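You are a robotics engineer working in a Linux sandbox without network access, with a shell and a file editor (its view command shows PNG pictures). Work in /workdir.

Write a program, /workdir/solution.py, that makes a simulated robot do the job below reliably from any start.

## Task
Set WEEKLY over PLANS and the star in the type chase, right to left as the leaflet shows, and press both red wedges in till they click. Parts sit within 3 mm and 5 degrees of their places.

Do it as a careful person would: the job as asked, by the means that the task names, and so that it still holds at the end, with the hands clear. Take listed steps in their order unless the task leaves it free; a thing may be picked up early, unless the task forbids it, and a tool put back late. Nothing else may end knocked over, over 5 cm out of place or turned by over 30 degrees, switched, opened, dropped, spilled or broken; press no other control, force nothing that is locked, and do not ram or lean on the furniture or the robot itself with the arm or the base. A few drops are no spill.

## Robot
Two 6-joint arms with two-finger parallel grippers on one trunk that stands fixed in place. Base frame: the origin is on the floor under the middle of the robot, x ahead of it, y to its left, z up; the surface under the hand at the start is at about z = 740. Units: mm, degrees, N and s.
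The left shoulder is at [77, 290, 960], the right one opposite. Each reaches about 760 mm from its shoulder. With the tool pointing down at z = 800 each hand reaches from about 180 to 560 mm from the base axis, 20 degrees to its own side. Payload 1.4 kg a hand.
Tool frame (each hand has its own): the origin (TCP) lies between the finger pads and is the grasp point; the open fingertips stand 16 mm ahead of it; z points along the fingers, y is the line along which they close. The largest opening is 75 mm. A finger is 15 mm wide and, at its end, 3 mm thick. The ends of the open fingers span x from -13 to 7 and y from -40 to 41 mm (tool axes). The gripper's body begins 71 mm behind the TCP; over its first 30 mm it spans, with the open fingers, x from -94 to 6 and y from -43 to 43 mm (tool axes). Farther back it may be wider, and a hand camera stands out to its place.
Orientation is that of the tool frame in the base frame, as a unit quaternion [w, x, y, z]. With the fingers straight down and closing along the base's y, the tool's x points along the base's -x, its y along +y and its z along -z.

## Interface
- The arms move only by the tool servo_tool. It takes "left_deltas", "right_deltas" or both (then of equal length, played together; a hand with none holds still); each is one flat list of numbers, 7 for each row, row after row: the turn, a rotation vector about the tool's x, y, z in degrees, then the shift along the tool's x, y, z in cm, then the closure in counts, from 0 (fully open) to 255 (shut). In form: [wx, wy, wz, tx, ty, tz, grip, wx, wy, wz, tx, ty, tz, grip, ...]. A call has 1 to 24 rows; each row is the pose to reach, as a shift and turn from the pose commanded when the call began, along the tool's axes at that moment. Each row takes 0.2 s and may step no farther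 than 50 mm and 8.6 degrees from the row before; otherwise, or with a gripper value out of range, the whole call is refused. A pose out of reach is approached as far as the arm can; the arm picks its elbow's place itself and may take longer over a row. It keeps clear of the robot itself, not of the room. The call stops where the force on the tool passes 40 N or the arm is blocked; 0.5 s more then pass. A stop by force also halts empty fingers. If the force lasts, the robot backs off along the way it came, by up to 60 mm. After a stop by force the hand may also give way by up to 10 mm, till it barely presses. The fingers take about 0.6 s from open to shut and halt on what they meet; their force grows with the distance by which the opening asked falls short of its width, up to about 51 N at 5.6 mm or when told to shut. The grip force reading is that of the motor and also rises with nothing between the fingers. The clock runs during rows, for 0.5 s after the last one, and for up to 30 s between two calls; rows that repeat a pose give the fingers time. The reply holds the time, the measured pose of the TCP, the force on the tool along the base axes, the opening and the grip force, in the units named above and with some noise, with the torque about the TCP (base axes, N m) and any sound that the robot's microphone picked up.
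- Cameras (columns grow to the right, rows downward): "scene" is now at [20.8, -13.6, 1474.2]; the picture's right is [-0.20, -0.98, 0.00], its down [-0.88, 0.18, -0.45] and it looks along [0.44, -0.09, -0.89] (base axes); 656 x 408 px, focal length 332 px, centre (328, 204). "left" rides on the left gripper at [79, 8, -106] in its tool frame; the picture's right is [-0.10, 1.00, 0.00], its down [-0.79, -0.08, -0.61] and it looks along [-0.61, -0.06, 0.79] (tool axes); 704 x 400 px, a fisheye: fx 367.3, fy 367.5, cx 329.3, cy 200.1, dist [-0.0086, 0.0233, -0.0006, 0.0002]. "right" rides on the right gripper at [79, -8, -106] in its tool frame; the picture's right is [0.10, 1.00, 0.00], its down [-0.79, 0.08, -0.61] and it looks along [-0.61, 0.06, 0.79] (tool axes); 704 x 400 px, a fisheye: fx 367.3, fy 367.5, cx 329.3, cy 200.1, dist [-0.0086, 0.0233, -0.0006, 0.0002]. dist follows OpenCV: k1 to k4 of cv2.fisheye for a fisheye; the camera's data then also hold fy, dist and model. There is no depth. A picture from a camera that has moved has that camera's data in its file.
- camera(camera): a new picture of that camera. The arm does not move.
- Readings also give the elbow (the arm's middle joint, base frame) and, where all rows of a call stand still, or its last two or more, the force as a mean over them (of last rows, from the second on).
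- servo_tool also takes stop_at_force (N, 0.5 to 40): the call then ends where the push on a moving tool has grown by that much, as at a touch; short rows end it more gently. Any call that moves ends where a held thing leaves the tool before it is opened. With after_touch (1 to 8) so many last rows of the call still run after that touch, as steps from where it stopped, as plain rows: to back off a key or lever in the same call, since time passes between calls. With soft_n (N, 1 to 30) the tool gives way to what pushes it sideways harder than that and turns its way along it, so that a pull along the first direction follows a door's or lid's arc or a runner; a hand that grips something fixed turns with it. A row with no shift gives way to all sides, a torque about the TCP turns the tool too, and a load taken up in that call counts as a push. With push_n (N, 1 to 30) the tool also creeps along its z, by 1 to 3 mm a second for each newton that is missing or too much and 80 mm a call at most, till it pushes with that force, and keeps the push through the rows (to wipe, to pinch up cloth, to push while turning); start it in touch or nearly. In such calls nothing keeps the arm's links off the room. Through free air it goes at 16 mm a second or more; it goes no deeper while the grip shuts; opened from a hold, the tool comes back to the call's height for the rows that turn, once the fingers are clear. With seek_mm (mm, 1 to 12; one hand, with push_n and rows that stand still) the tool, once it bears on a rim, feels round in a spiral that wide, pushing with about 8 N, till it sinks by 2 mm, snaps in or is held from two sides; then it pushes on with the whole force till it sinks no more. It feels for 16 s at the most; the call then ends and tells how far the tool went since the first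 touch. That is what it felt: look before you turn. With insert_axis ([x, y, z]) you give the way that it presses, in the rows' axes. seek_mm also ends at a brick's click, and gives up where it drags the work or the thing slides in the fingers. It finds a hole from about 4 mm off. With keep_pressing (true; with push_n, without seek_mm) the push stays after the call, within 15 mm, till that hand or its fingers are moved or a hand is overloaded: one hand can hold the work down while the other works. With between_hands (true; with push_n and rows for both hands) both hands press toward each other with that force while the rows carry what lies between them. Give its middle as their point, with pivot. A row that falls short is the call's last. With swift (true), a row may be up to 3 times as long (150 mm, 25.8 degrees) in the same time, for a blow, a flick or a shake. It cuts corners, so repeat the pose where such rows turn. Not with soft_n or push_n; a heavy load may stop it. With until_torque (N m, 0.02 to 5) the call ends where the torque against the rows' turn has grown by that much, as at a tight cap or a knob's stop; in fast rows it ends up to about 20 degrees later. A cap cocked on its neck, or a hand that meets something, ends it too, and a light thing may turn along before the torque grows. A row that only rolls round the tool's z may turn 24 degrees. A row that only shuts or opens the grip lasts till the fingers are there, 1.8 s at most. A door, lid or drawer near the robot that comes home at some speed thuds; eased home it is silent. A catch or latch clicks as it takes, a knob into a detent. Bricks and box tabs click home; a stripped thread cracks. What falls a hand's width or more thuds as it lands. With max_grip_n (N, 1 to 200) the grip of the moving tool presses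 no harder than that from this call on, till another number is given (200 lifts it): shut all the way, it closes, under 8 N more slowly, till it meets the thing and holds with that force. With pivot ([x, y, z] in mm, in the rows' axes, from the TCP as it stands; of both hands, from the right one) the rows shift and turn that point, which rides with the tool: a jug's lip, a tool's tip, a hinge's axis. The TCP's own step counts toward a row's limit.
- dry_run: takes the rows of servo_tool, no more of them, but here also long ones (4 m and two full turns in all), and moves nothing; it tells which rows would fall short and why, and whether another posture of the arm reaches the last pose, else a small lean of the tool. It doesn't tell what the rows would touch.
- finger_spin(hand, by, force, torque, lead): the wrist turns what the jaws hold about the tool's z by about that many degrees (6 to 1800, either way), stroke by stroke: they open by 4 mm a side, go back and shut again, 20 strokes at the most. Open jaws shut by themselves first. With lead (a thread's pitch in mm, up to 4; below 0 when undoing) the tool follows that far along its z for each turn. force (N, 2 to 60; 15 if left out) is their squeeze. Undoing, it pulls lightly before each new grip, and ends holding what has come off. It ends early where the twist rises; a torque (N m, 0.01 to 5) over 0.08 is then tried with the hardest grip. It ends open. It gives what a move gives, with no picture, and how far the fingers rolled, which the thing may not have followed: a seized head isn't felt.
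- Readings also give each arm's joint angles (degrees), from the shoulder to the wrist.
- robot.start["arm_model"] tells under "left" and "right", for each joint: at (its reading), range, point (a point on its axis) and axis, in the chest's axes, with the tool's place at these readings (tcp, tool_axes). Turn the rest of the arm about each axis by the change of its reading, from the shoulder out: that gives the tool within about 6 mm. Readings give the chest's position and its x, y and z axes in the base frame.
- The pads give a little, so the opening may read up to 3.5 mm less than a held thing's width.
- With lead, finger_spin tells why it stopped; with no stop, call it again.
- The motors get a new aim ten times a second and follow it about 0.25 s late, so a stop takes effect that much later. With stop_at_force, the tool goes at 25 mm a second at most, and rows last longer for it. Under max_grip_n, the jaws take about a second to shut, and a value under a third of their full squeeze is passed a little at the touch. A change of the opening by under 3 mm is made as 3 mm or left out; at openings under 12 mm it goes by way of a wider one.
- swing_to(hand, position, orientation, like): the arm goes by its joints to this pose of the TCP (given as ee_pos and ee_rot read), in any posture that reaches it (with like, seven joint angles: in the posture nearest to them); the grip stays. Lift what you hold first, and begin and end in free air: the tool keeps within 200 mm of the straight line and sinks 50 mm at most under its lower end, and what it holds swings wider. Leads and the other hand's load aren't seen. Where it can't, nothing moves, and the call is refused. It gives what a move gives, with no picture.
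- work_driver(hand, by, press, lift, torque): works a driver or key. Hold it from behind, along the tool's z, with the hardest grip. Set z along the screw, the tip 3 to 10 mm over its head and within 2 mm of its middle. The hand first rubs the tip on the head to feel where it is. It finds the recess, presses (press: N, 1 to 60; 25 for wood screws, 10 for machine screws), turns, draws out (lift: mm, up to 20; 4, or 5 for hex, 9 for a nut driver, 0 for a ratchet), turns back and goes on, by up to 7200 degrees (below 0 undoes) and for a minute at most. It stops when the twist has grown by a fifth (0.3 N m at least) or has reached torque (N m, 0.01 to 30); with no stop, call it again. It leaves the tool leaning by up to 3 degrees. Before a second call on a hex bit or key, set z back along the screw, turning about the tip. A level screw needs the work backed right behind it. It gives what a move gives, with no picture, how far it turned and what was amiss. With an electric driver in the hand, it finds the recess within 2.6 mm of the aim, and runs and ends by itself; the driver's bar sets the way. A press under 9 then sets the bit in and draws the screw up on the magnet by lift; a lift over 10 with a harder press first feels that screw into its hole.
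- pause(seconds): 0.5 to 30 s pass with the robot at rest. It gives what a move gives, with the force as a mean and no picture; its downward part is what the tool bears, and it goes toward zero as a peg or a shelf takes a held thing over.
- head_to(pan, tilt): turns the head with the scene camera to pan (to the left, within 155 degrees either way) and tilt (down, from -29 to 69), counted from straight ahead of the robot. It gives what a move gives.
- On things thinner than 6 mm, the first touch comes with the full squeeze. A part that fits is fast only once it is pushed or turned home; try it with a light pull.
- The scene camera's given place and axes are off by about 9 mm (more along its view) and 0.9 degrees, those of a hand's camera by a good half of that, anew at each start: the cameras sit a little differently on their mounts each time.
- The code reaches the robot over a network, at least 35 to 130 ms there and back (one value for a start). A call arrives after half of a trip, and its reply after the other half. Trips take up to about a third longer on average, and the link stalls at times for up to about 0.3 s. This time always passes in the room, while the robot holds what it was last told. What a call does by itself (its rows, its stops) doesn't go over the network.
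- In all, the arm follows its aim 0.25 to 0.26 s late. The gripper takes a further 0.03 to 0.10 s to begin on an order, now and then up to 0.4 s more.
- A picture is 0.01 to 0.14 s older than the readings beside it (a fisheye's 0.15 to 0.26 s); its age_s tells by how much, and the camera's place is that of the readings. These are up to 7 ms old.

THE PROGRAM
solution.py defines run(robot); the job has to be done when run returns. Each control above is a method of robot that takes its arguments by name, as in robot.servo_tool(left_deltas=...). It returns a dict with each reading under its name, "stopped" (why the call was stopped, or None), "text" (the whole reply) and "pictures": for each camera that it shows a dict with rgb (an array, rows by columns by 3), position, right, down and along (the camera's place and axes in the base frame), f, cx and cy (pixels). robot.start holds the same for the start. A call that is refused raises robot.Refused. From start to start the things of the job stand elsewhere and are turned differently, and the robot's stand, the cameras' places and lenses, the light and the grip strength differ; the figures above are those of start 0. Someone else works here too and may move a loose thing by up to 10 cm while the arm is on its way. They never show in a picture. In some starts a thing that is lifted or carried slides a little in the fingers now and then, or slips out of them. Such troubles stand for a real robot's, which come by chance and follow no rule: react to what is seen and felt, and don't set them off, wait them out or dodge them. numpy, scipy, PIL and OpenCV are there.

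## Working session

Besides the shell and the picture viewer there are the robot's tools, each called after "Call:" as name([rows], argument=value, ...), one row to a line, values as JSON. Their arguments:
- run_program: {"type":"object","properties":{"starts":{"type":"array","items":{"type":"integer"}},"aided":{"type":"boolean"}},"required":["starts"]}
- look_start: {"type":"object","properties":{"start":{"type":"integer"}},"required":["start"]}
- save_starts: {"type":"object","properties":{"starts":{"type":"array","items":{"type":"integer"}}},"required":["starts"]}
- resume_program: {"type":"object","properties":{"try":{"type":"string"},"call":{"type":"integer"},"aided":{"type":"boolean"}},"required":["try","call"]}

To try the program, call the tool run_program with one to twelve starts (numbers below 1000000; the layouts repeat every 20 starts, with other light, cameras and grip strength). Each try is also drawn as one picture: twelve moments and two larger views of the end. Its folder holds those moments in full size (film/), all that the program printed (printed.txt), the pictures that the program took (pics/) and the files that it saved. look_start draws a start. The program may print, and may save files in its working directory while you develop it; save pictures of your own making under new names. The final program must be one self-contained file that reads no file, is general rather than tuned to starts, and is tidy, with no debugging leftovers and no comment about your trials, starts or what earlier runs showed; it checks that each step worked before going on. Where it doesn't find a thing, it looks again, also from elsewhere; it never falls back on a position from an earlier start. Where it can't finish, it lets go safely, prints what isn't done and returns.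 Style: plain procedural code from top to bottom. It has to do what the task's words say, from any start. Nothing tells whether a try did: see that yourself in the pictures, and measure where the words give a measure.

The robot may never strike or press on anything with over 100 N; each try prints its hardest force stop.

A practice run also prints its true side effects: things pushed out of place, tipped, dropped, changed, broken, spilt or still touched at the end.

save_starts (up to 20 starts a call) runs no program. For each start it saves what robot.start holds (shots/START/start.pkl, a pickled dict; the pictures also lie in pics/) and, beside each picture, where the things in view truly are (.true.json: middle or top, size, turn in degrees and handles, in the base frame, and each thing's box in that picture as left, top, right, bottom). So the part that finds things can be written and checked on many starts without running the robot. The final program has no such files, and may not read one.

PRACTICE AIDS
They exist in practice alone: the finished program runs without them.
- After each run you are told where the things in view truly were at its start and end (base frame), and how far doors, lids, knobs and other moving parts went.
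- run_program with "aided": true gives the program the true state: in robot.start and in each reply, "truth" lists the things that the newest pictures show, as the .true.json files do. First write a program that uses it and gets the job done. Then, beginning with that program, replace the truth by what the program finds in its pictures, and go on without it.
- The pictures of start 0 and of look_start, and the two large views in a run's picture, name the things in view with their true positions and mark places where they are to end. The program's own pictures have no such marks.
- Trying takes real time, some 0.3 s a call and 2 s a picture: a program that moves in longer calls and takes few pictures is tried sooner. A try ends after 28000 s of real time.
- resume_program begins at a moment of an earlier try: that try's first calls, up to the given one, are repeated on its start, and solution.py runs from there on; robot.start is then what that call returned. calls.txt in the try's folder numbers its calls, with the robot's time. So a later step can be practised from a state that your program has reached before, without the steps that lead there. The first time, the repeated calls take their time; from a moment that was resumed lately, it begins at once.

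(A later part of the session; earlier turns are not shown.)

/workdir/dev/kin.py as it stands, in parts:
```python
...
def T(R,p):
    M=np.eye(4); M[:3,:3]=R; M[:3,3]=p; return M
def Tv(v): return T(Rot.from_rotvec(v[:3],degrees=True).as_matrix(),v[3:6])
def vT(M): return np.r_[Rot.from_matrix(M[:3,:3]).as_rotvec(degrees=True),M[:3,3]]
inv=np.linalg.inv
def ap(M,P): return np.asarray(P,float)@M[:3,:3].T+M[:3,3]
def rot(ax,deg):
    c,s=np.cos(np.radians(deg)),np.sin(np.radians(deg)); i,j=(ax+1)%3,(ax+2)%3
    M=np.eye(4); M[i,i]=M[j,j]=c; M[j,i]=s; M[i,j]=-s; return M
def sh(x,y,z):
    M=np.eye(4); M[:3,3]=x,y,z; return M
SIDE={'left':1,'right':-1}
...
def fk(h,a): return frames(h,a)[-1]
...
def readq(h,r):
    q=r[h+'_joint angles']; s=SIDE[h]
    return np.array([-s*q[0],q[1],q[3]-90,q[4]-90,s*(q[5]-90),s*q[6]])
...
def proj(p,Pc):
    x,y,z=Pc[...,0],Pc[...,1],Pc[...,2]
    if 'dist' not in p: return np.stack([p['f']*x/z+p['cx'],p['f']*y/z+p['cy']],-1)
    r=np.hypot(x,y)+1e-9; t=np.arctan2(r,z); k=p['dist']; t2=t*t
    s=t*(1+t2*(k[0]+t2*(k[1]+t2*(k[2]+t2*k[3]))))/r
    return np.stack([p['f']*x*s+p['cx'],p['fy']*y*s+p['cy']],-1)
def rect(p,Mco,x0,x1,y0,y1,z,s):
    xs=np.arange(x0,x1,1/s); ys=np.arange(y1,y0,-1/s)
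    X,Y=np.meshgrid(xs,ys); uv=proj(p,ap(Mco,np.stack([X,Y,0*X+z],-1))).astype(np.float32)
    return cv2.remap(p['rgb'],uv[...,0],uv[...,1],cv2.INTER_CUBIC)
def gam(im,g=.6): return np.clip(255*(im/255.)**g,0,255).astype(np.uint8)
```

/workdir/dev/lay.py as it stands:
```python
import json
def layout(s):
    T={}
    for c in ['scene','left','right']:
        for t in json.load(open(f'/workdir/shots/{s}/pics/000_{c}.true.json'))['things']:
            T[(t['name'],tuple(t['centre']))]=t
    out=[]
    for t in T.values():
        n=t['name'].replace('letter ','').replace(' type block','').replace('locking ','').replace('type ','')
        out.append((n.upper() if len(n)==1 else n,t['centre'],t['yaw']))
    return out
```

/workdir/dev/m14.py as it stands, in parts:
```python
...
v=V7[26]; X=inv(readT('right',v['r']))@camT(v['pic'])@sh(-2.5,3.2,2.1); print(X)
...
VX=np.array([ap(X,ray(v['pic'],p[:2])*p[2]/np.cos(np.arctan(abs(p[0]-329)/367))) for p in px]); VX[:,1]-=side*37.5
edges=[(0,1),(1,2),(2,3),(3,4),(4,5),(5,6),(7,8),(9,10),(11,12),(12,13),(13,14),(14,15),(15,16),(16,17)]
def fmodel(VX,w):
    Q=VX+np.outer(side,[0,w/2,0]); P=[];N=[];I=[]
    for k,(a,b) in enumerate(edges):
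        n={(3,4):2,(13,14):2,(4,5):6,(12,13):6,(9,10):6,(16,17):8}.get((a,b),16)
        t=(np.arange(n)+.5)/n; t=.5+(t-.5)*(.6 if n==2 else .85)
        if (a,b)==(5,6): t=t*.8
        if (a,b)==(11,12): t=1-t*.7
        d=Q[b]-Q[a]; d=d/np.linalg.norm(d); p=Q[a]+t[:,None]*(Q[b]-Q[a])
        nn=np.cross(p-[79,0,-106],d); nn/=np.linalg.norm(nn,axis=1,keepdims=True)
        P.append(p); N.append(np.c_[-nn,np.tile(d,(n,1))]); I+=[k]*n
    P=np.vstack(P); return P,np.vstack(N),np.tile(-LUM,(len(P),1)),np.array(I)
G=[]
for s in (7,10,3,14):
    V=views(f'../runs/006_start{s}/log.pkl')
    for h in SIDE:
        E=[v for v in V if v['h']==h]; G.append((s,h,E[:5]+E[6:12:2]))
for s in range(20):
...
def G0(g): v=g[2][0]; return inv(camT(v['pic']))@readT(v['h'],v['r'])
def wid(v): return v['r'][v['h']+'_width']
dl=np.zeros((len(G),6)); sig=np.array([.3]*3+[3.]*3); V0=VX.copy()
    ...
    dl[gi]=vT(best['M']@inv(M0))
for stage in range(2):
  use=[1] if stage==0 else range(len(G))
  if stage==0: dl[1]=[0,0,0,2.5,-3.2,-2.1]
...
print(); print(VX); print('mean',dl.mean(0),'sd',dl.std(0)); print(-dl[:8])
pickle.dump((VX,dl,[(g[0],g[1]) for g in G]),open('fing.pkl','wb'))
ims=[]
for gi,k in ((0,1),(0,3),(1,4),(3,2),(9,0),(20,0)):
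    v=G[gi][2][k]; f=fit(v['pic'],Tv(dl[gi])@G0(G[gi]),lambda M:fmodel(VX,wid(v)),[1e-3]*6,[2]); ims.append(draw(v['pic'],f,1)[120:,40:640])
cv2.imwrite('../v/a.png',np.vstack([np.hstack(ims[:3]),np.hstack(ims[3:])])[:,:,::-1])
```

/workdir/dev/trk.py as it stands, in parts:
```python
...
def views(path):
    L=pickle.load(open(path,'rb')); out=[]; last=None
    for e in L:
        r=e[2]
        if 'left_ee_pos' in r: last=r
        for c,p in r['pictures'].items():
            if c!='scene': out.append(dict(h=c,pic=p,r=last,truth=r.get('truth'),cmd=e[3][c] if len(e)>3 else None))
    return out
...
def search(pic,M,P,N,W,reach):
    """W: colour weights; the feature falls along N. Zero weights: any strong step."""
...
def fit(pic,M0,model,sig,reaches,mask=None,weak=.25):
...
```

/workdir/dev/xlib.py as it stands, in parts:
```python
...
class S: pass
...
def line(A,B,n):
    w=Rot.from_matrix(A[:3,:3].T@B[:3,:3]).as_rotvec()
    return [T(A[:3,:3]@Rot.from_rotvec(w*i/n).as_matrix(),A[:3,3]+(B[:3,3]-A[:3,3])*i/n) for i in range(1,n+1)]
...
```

View /workdir/v/a.png

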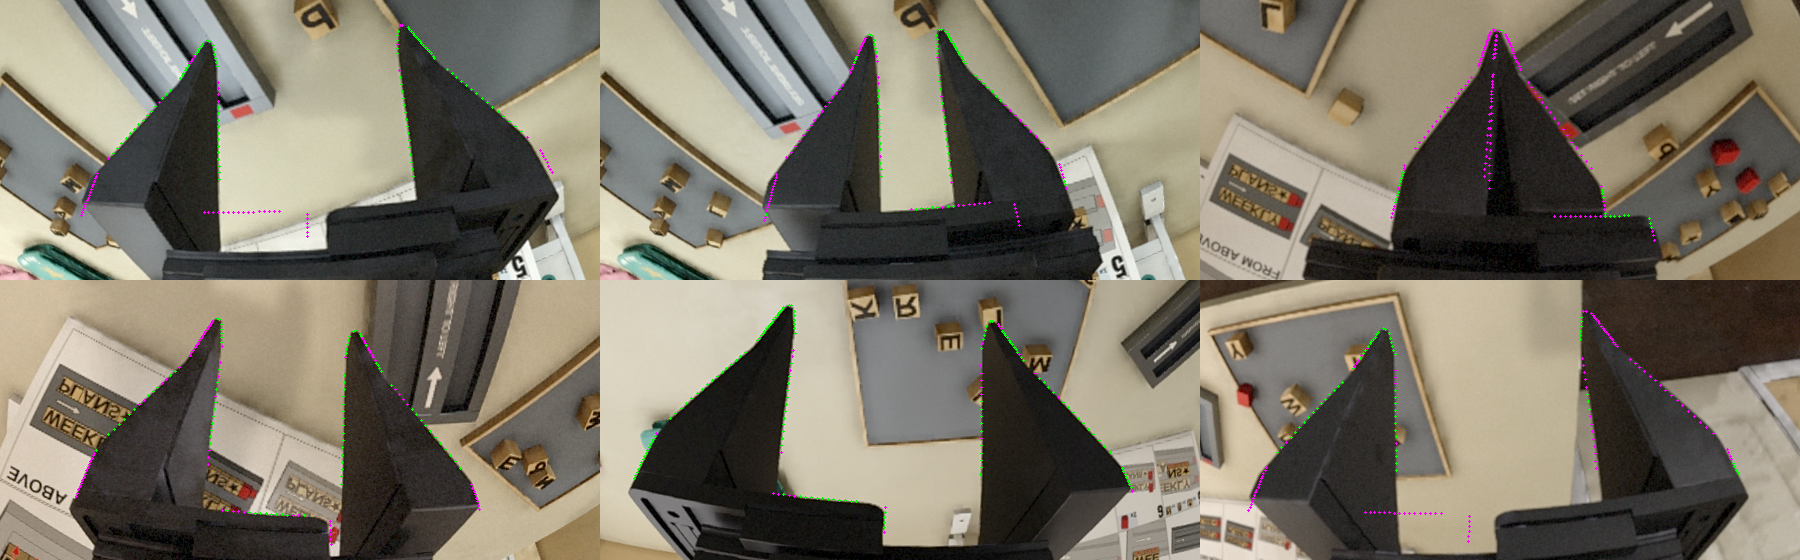

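```bash
cd /workdir/dev && python3 - <<'EOF'
s=open('m14.py').read()
s=s.replace("def fmodel(VX,w):\n","def fmodel(VX,w):\n    w,h=w\n")
s=s.replace("P=np.vstack(P); return P,np.vstack(N),","m=np.array([1,-SIDE[h],1]); P=np.vstack(P)*m; return P,np.vstack(N)*np.r_[m,m],")
s=s.replace("def wid(v): return v['r'][v['h']+'_width']","def wid(v): return v['r'][v['h']+'_width'],v['h']")
s=s.replace("E[:5]+E[6:12:2]","E[:4]+E[6:12:2]")
s=s.replace("for stage in range(2):\n  use=[1] if stage==0 else range(len(G))","for stage in range(3):\n  use=[1] if stage==0 else range(len(G))")
s=s.replace("(0,1),(0,3),(1,4),(3,2)","(0,1),(0,3),(1,3),(3,2)")
open('m14.py','w').write(s)
EOF
export OMP_NUM_THREADS=1 OPENBLAS_NUM_THREADS=1; time python3 m14.py | tail -28
```

```text
14 2.38 0.58 | 10 0.55 0.78 | 8 0.36 0.79 | 6 0.31 0.78 | 4 0.27 0.76 | 3 0.24 0.74 | 6 0.53 0.79 | 5 0.32 0.84 | 4 0.28 0.83 | 3 0.25 0.8 | 3 0.25 0.8 | 2 0.21 0.75 | 2 0.21 0.75 | 2 0.21 0.75 | 6 0.51 0.8 | 5 0.32 0.84 | 4 0.28 0.82 | 3 0.25 0.79 | 3 0.25 0.79 | 2 0.21 0.74 | 2 0.21 0.74 | 2 0.21 0.74 | 
[[  2.73 -25.13 -67.25]
 [  4.64 -23.78 -49.25]
 [  5.49  -7.37 -11.83]
 [  5.06  -2.6   16.82]
 [  3.55   0.15  17.51]
 [ -9.99   0.64  11.99]
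 [-49.51  -1.49 -33.57]
 [  5.82   9.09 -63.7 ]
 [  5.54  31.61 -63.53]
 [  1.58  35.88 -63.03]
 [  2.62  35.51 -71.42]
 [-59.33   2.61 -44.88]
 [ -7.95  -0.14  13.99]
 [  4.31   0.43  16.5 ]
 [  5.42   3.13  16.02]
 [  5.6    7.82 -11.68]
 [  5.68  25.34 -53.97]
 [  5.37  25.47 -67.06]]
mean [-0.   -0.12 -0.02  0.2   0.   -0.04] sd [0.28 0.3  0.31 3.24 2.54 6.01]
[[  0.34   0.02   0.02  -6.21   3.92   0.41]
 [  0.16   0.08   0.21  -2.58   3.26   3.04]
 [ -0.09   0.17  -0.25   1.24  -3.75  -4.1 ]
 [  0.59   0.07  -0.3    2.46  -0.83   2.72]
 [  0.16   0.08   0.14  -3.94  -1.97  -1.33]
 [  0.24  -0.2    0.15  -2.6    3.33 -10.77]
 [ -0.31   0.1   -0.6    3.12  -2.5   -4.87]
 [  0.24   0.39  -0.64  -2.42   1.89  -2.97]]
real	1m5.438s
user	1m4.745s
sys	0m0.355s
```

View /workdir/v/a.png

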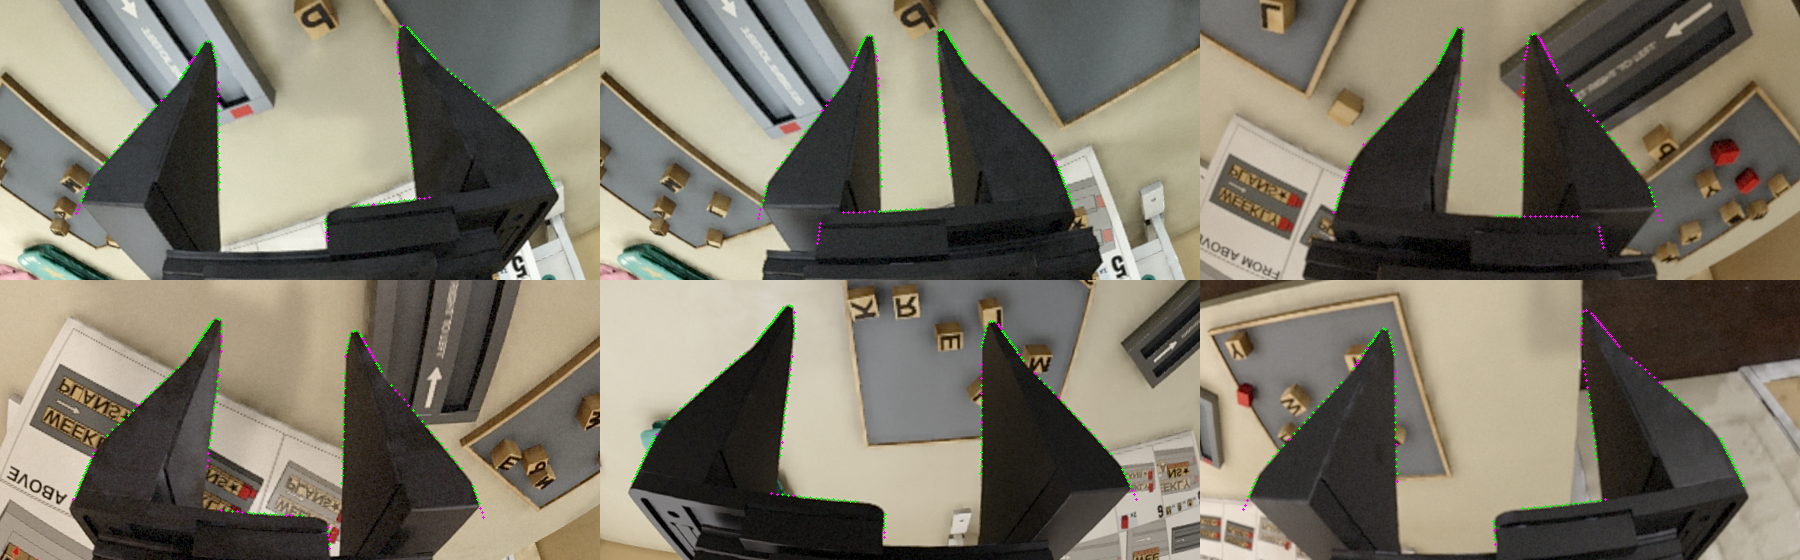

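```bash
cd /workdir/dev && cat > m15.py <<'EOF'
from trk import *
from lay import *
D=pickle.load(open('obs.pkl','rb')); VX,dl,ids=pickle.load(open('fing.pkl','rb'))
Wd=dict(W=29,E=20,K=22,L=18,Y=22,P=20,A=23,N=24,S=18,star=27,wedge=18,M=27,R=22,T=21)
EXTRA={}
cal={}
for s in (7,10,3,14):
  for h in SIDE:
    E=[d for d in D if d['s']==s and d['h']==h]; X=E[0]['X']@inv(Tv(dl[ids.index((s,h))]))
    f=lambda x:np.r_[np.ravel([vT(inv(d['M'])@inv(fk(h,d['a']+x[:6])@X)@d['C'])/([.2]*3+[.7]*3) for d in E]),x/3]
    x=least_squares(f,np.zeros(6),loss='soft_l1').x; cal[s,h]=x,X; print(s,h,x,np.median(abs(f(x)[:-6].reshape(-1,6)),0)*([.2]*3+[.7]*3))
pickle.dump(cal,open('cal.pkl','wb'))
out={}
for s in (7,10,3,14):
    V=views(f'../runs/006_start{s}/log.pkl'); TR={}
    for v in V:
        for t in v['truth'] or []: TR[t['name'],tuple(t['centre'])]=t
    for i,v in enumerate(V):
        h=v['h']; x,X=cal[s,h]; C=fk(h,readq(h,v['r'])+x)@X
        for t in TR.values():
            n=t['name'].replace('letter ','').replace(' type block','').replace('locking ',''); n=n.upper() if len(n)==1 else n
            if n not in Wd or t['tilt']: continue
            B=sh(*t['centre'][:2],t['foot_top_z'][1])@rot(2,t['yaw']); M=inv(C)@B; u=proj(v['pic'],M[:3,3]); eye=inv(M)[:3,3]
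            d=np.linalg.norm(eye)
            if 30<u[0]<670 and 30<u[1]<130 and d<260 and eye[2]/d>.72: out.setdefault(n,[]).append((s,i,M,d,rect(v['pic'],M,-20,20,-20,20,0,8)))
pickle.dump(out,open('tops.pkl','wb'))
print({k:len(v) for k,v in out.items()})
rows=[]
for n,L in out.items():
    L=sorted(L,key=lambda x:x[3]); rows.append(np.hstack([cv2.resize(gam(L[min(k,len(L)-1)][4]),(200,200),interpolation=cv2.INTER_AREA) for k in (0,1)]))
while len(rows)%4: rows.append(rows[0]*0)
cv2.imwrite('../v/a.png',np.vstack([np.hstack(rows[i:i+4]) for i in range(0,len(rows),4)])[:,:,::-1])
EOF
export OMP_NUM_THREADS=1 OPENBLAS_NUM_THREADS=1; time python3 m15.py
```

```text
7 left [ 1.18 -0.48  1.32 -0.34 -2.81  0.14] [0.12 0.19 0.19 1.27 0.92 0.88]
7 right [ 0.21 -0.22  0.47 -0.27 -0.63  1.05] [0.15 0.26 0.18 0.69 0.77 0.9 ]
10 left [ 1.35  4.64 -7.41  7.59  1.33 -5.38] [0.33 0.29 0.19 2.37 2.86 0.91]
10 right [ 0.8  -0.46  0.92 -1.2  -2.37 -1.6 ] [0.2  0.16 0.14 0.47 0.83 0.66]
3 left [ 1.64  1.63 -1.94  3.33  0.59 -0.02] [0.15 0.17 0.1  1.55 1.63 0.61]
3 right [-2.26  3.3  -3.79  6.09 -1.63 -0.66] [0.17 0.38 0.1  2.54 0.39 1.74]
14 left [ 1.23  3.8  -5.91  6.51  0.78  0.75] [0.31 0.08 0.1  1.12 0.82 0.24]
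14 right [-0.63  1.75 -2.53  3.17 -0.14 -0.65] [0.1  0.13 0.08 1.78 0.98 0.9 ]
{'Y': 9, 'wedge': 21, 'E': 20, 'M': 13, 'P': 6, 'K': 5, 'L': 12, 'star': 12, 'T': 8, 'N': 6, 'A': 4, 'W': 6, 'S': 9}
real	0m2.189s
user	0m2.051s
sys	0m0.287s
```

View /workdir/v/a.png

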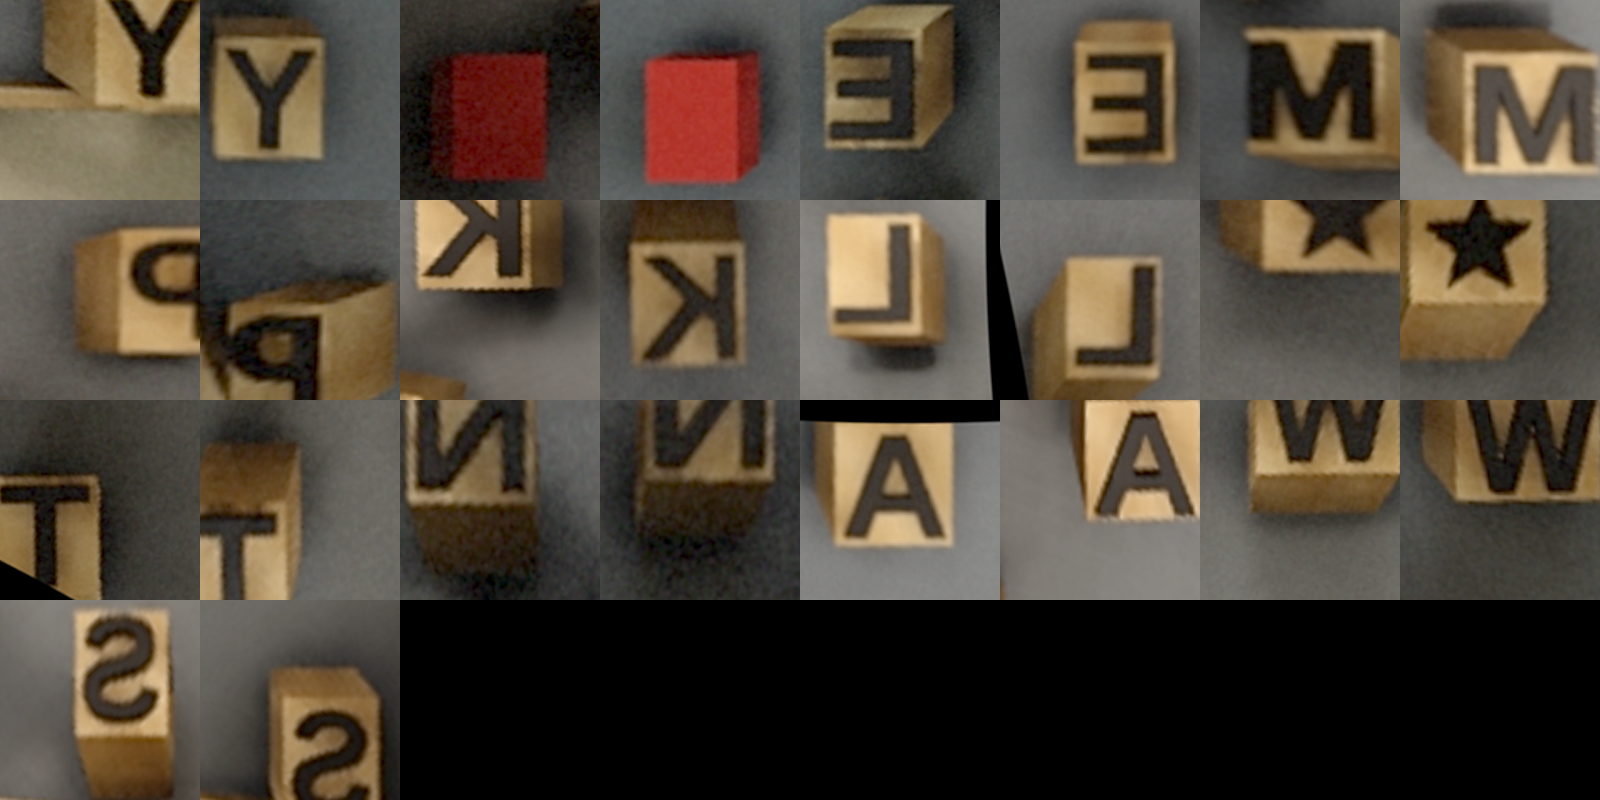

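```bash
cd /workdir/dev && cat > m16.py <<'EOF'
from trk import *
from lay import *
cal=pickle.load(open('cal.pkl','rb'))
Wd=dict(W=29,E=20,K=22,L=18,Y=22,P=20,A=23,N=24,S=18,star=27,M=27,R=22,T=21)
out={}
for s in (7,10,3,14):
    V=views(f'../runs/006_start{s}/log.pkl'); TR={}
    for v in V:
        for t in v['truth'] or []: TR[t['name'],tuple(t['centre'])]=t
    for i,v in enumerate(V):
        h=v['h']; x,X=cal[s,h]; C=fk(h,readq(h,v['r'])+x)@X
        for t in TR.values():
            n=t['name'].replace('letter ','').replace(' type block','').replace('locking ',''); n=n.upper() if len(n)==1 else n
            if n not in Wd or t['tilt']: continue
            B=sh(*t['centre'][:2],t['foot_top_z'][1])@rot(2,t['yaw']); M=inv(C)@B; u=proj(v['pic'],M[:3,3]); eye=inv(M)[:3,3]
            d=np.linalg.norm(eye)
            if 40<u[0]<660 and 35<u[1]<(140 if n!='R' else 200) and d<(300 if n!='R' else 400) and eye[2]/d>.7:
                im=rect(v['pic'],M,-36,36,-36,36,0,4).astype(np.float32)
                wood=cv2.GaussianBlur(im[...,0]-im[...,2],(0,0),1.5); R=cv2.GaussianBlur(im[...,0],(0,0),1)
                w=Wd[n]*2; k=np.zeros((2*56,2*w+16),np.float32); k[8:-8,8:-8]=-.3; k[8:14,8:-8]=1; k[-14:-8,8:-8]=1; k[8:-8,8:14]=1; k[8:-8,-14:-8]=1
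                sc=cv2.matchTemplate(wood,k,cv2.TM_CCOEFF_NORMED); y,x0=np.unravel_index(sc.argmax(),sc.shape)
                M=M@sh((x0+w+8)/4-36,36-(y+56)/4,0)
                out.setdefault(n,[]).append((float(sc.max())*eye[2]/d*(200/d)**.5,s,i,M,rect(v['pic'],M,-16,16,-14,14,0,12)))
rows=[]
for n in out: out[n].sort(key=lambda x:-x[0])
pickle.dump(out,open('tops.pkl','wb')); print({k:len(v) for k,v in out.items()})
for n,L in out.items():
    im=cv2.normalize(gam(L[0][4],.8),None,0,255,cv2.NORM_MINMAX)
    for x in range(-15,16,5): cv2.line(im,((x+16)*12,0),((x+16)*12,335),(0,120,255) if x else (255,0,0),1)
    for y in range(-10,11,5): cv2.line(im,(0,(14-y)*12),(384,(14-y)*12),(0,120,255) if y else (255,0,0),1)
    rows.append(im)
while len(rows)%5: rows.append(rows[0]*0)
cv2.imwrite('../v/a.png',np.vstack([np.hstack(rows[i:i+5]) for i in range(0,len(rows),5)])[:,:,::-1])
EOF
export OMP_NUM_THREADS=1 OPENBLAS_NUM_THREADS=1; python3 m16.py
```

```text
{'R': 7, 'Y': 10, 'E': 30, 'W': 8, 'L': 16, 'M': 15, 'P': 7, 'K': 10, 'A': 10, 'star': 13, 'T': 8, 'N': 7, 'S': 9}
```

View /workdir/v/a.png

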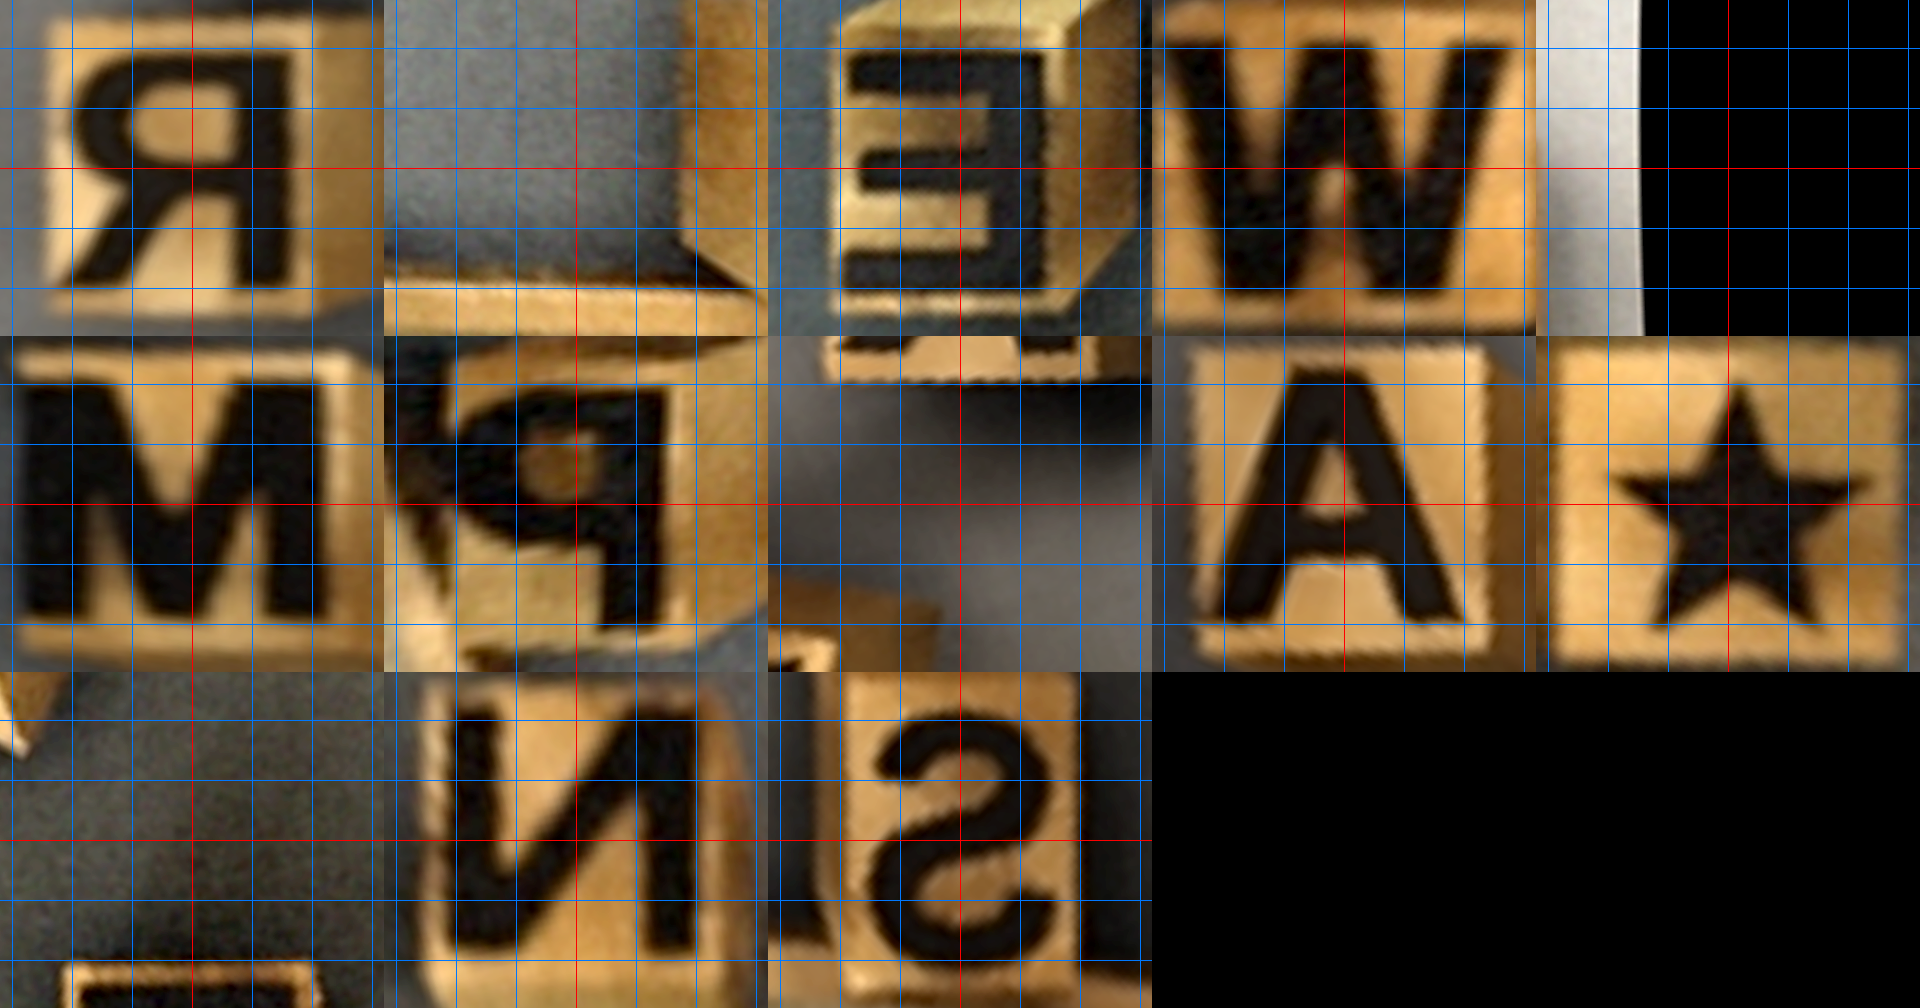

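```bash
cd /workdir/dev && cat > gly0.py <<'EOF'
import numpy as np
H=9.6
def arc(cx,cy,rx,ry,a0,a1,n): return [(cx+rx*np.cos(a),cy+ry*np.sin(a)) for a in np.radians(np.linspace(a0,a1,n))]
G0={
'E':[[(-7.6,-H),(7.6,-H),(7.6,H),(-7.6,H),(-7.6,6.4),(3.8,6.4),(3.8,1.6),(-6.3,1.6),(-6.3,-1.6),(3.8,-1.6),(3.8,-6.4),(-7.6,-6.4)]],
'L':[[(-7,-H),(7,-H),(7,H),(3.3,H),(3.3,-6.4),(-7,-6.4)]],
'T':[[(-1.9,-H),(1.9,-H),(1.9,6.4),(8.3,6.4),(8.3,H),(-8.3,H),(-8.3,6.4),(-1.9,6.4)]],
'Y':[[(-1.9,-H),(1.9,-H),(1.9,-1.8),(9,H),(4.9,H),(0,1.6),(-4.9,H),(-9,H),(-1.9,-1.8)]],
'K':[[(5,-H),(8.8,-H),(8.8,H),(5,H),(5,1.5),(-3.6,H),(-8.6,H),(-0.2,1.5),(-9,-H),(-4.4,-H),(2.5,-1),(5,-3.3)]],
'A':[[(-9.8,-H),(-5.8,-H),(-4,-4.6),(4,-4.6),(5.8,-H),(9.8,-H),(2.2,H),(-2.2,H)],[(-2.8,-1.5),(0,5.8),(2.8,-1.5)]],
'N':[[(-9.6,-H),(-5.2,-H),(6,4.4),(6,-H),(9.6,-H),(9.6,H),(5.2,H),(-6,-4.4),(-6,H),(-9.6,H)]],
'W':[[(-8.2,-H),(-3.8,-H),(0,3.5),(3.8,-H),(8.2,-H),(13,H),(9.2,H),(5.9,-4),(2,H),(-2,H),(-5.9,-4),(-9.2,H),(-13,H)]],
'M':[[(-11.3,-H),(-7.8,-H),(-7.8,4),(-1.7,-H),(1.7,-H),(7.8,4),(7.8,-H),(11.3,-H),(11.3,H),(6.2,H),(0,-4),(-6.2,H),(-11.3,H)]],
'star':[[((10.8 if i%2==0 else 4.6)*np.cos(a),(10.8 if i%2==0 else 4.6)*np.sin(a)-1) for i,a in enumerate(np.radians(90+36*np.arange(10)))]],
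'P':[[(4.2,-H),(8,-H),(8,H)]+arc(-1.5,3.7,6.5,5.9,90,270,7)+[(4.2,-2.2)],[(4.2,6.4),(4.2,1)]+arc(-1.3,3.7,3,2.7,270,90,5)],
'R':[[(4.6,-H),(8.4,-H),(8.4,H)]+arc(-2,4,6.3,5.6,90,245,6)+[(-9,-H),(-4.8,-H),(-.5,-1.7),(4.6,-1.7)],[(4.6,6.4),(4.6,1.4)]+arc(-1.6,3.9,3,2.5,270,90,5)],
'S':[arc(0,4.6,7,5.4,175,-50,9)+[(-1,-2),(-3.2,-3.2),(-3.6,-4.8),(-2.4,-6.3),(0,-6.8),(2.5,-6.3),(4,-4.5)]+arc(0,-4.6,7.3,5.4,-5,-230,9)+[(1,2),(3,3.2),(3.4,4.8),(2.2,6.3),(0,6.8),(-2.3,6.3),(-3.6,4.7)]],
}
def area(p): p=np.array(p); q=np.roll(p,-1,0); return (p[:,0]*q[:,1]-p[:,1]*q[:,0]).sum()/2
for n,L in G0.items():
    for i,p in enumerate(L): L[i]=np.array(p if (area(p)>0)==(i==0) else p[::-1],float)
Wd=dict(W=29,E=20,K=22,L=18,Y=22,P=20,A=23,N=24,S=18,star=27,M=27,R=22,T=21)
EOF
cat > blk.py <<'EOF'
from trk import *
def lay_out(loops,step=1.2):
    """index pairs and fractions of the sample points"""
    A=[];B=[];F=[];o=0
    for p in loops:
        for i in range(len(p)):
            j=(i+1)%len(p); L=np.linalg.norm(p[j]-p[i]); tr=.7
            n=max(1,int(round((L-2*tr)/step))); t=np.array([.5]) if L<2.5 else (tr+(np.arange(n)+.5)*(L-2*tr)/n)/L
            A+=[o+i]*len(t); B+=[o+j]*len(t); F+=list(t)
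        o+=len(p)
    return np.array(A),np.array(B),np.array(F)
BOXE=[(a,s1,s2) for a in range(3) for s1 in(-1,1) for s2 in(-1,1)]
def block_model(M,VX,lo,w,h,d=24,sil=True):
    eye=inv(M)[:3,3]; A,B,F=lo; D=VX[B]-VX[A]; P2=VX[A]+F[:,None]*D; D=D/np.linalg.norm(D,axis=1,keepdims=True)
    N=np.c_[D[:,1],-D[:,0],0*F,D,0*F]; P=np.c_[P2,0*F]
    f=((eye-P)*N[:,:3]).sum(1); P[f>0,2]=-h
    W=np.tile([.6,.4,0],(len(P),1))*-1.; I=np.zeros(len(P),int); out=[(P,N,W,I)]
    if sil:
        c=np.array([0,0,-(23+h)/2]); half=np.array([w/2,d/2,(23-h)/2]); e=eye-c; E=np.eye(3)
        for a,s1,s2 in BOXE:
            i,j=(a+1)%3,(a+2)%3; f1=s1*e[i]>half[i]; f2=s2*e[j]>half[j]
            if f1==f2: continue
            t=np.linspace(-.85,.85,10)[:,None]; p=c+E[i]*s1*half[i]+E[j]*s2*half[j]+t*half[a]*E[a]
            n=(E[i]*s1+E[j]*s2)/1.414; n=np.cross(np.cross(eye-p[0],E[a]),[1,1,1])*0+np.cross(eye-p[0],E[a]); n/=np.linalg.norm(n); n*=np.sign(n@(p[0]-c))
            out.append((p,np.tile(np.r_[n,E[a]],(10,1)),np.zeros((10,3)),np.full(10,1 if p[0,2]>-h-.01 else 2)))
    return [np.concatenate(x) for x in zip(*out)]
EOF
cat > m17.py <<'EOF'
from blk import *
from gly0 import *
import sys
tops=pickle.load(open('tops.pkl','rb')); VV={s:views(f'../runs/006_start{s}/log.pkl') for s in (7,10,3,14)}
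RES={}; OBS=[]; ims=[]
def template(loops,s=4):
    im=np.zeros((28*s,34*s),np.uint8); cv2.fillPoly(im,[np.round(np.c_[p[:,0]+17,14-p[:,1]]*s*16).astype(np.int32) for p in loops],255,cv2.LINE_AA,4); return im
for n,L in tops.items():
    loops=G0[n]; VX=np.vstack(loops); V0=VX.copy(); lo=lay_out(loops); w=Wd[n]; h=2.; d=24.; E=[]
    tp=-cv2.GaussianBlur(template(loops).astype(np.float32),(0,0),2)[8:-8,(17*4-w*2):(17*4+w*2)]
    for sc,s,i,M,_ in L:
        pic=VV[s][i]['pic']; im=np.log(rect(pic,M,-45,45,-45,45,-1,4)[...,0].astype(np.float32)+15)
        c=cv2.matchTemplate(im,tp,cv2.TM_CCOEFF_NORMED); y,x=np.unravel_index(c.argmax(),c.shape)
        if c.max()<.6: continue
        M=M@sh((x+w*2)/4-45,45-(y+48)/4,0)
        f=fit(pic,M,lambda M:block_model(M,VX,lo,w,h,sil=False),[.5,.5,2,10,10,10],[4,3,3])
        E.append([pic,M,vT(inv(M)@f['M']),s,i])
    sig=np.array([.7,.7,2,20,20,20]); nv=VX.size+2
    for reach in (3,3,2.5,2,2,2,1.5,1.5):
        Hh=np.zeros((nv,nv)); b=np.zeros(nv); tot=[]
        for e in E:
            pic,M0,v=e[:3]; f=fit(pic,M0@Tv(v),lambda M:block_model(M,VX,lo,w,h),[.05,.05,2,10,10,10],[reach]); M=f['M']; e[2]=v=vT(inv(M0)@M)
            P,N,W,I=block_model(M,VX,lo,w,h); u,nn,off,st=search(pic,M,P,N,W,reach); ww=np.clip((st-.25)/.5,0,1)/(1+(off/(reach*.4))**2)**2/.3**2/2
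            def dP(P2): return ((proj(pic,ap(M,P2))-u)*nn).sum(1)/1e-4 if len(P2)==len(P) else np.zeros(len(P))
            Jp=np.stack([dP(ap(Tv(1e-4*x),P)) for x in np.eye(6)],1); Jg=np.zeros((len(P),nv))
            for j in range(VX.size):
                V2=VX.copy(); V2.flat[j]+=1e-4; Jg[:,j]=dP(block_model(M,V2,lo,w,h)[0])
            Jg[:,-2]=dP(block_model(M,VX,lo,w+1e-4,h)[0]); Jg[:,-1]=dP(block_model(M,VX,lo,w,h+1e-4)[0]); Jg[abs(Jg)>50]=0
            App=(Jp.T*ww)@Jp+np.diag(1/sig**2); Apg=(Jp.T*ww)@Jg; S=np.linalg.solve(App,Apg)
            Hh+=(Jg.T*ww)@Jg-Apg.T@S; b+=(Jg.T*ww)@off-S.T@((Jp.T*ww)@off); tot.append([np.sum(ww*off**2),ww.sum(),len(ww)]); e[5:]=[ww.sum()*.18/len(ww)]
        pr=np.r_[np.full(VX.size,1/.7**2),1/.3**2,1/.5**2]
        dx=np.linalg.solve(Hh+np.diag(pr),b-pr*np.r_[(VX-V0).ravel(),w-Wd[n],h-2]); VX=VX+dx[:-2].reshape(-1,2); w+=dx[-2]; h+=dx[-1]
    t=np.sum(tot,0); print(n,len(E),'rms %.2f inl %.2f w %.2f h %.2f'%(np.sqrt(t[0]/t[1]),t[1]*.18/t[2],w,h),VX.min(0),VX.max(0))
    RES[n]=np.split(VX,np.cumsum([len(p) for p in loops])[:-1]); OBS+=[(n,e[3],e[4],e[1]@Tv(e[2]),e[5]) for e in E]
    e=max(E,key=lambda e:e[5]); M=e[1]@Tv(e[2]); im=cv2.normalize(gam(rect(e[0],M,-16,16,-14,14,0,10),.8),None,0,255,cv2.NORM_MINMAX)
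    cv2.polylines(im,[np.round(np.c_[p[:,0]+16,14-p[:,1]]*10).astype(np.int32) for p in RES[n]],True,(0,255,0)); ims.append(im)
pickle.dump((RES,OBS),open('gly.pkl','wb'))
while len(ims)%5: ims.append(ims[0]*0)
cv2.imwrite('../v/a.png',np.vstack([np.hstack(ims[i:i+5]) for i in range(0,len(ims),5)])[:,:,::-1])
EOF
export OMP_NUM_THREADS=1 OPENBLAS_NUM_THREADS=1; time python3 m17.py
```

```text
R 6 rms 0.24 inl 0.58 w 21.84 h 2.14 [ -9.31 -10.06] [ 9.49 10.03]
Y 10 rms 0.19 inl 0.75 w 21.15 h 2.10 [ -9.51 -10.15] [9.16 9.99]
E 30 rms 0.23 inl 0.66 w 19.35 h 1.65 [ -8.13 -10.23] [8.2  9.78]
W 8 rms 0.20 inl 0.71 w 28.85 h 1.88 [-13.19 -10.2 ] [13.13 10.15]
L 16 rms 0.21 inl 0.64 w 17.81 h 1.90 [-7.19 -9.52] [ 7.9  10.36]
M 15 rms 0.22 inl 0.62 w 27.46 h 1.80 [-12.42 -10.67] [11.63  9.74]
P 7 rms 0.23 inl 0.63 w 19.67 h 2.31 [-8.6  -9.91] [ 8.38 10.03]
K 10 rms 0.21 inl 0.65 w 22.02 h 1.70 [ -9.85 -10.09] [9.47 9.84]
A 10 rms 0.18 inl 0.70 w 22.98 h 2.29 [-10.14 -10.06] [10.    9.56]
star 11 rms 0.17 inl 0.76 w 26.48 h 2.18 [-10.96 -10.38] [10.96 10.34]
T 8 rms 0.20 inl 0.67 w 20.55 h 2.17 [ -8.81 -10.03] [ 8.89 10.15]
N 7 rms 0.21 inl 0.68 w 24.45 h 1.74 [-10.51 -10.31] [10.55  9.95]
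S 9 rms 0.21 inl 0.68 w 18.02 h 2.08 [ -7.39 -10.44] [ 7.85 10.07]
real	0m30.921s
user	0m29.627s
sys	0m1.133s
```

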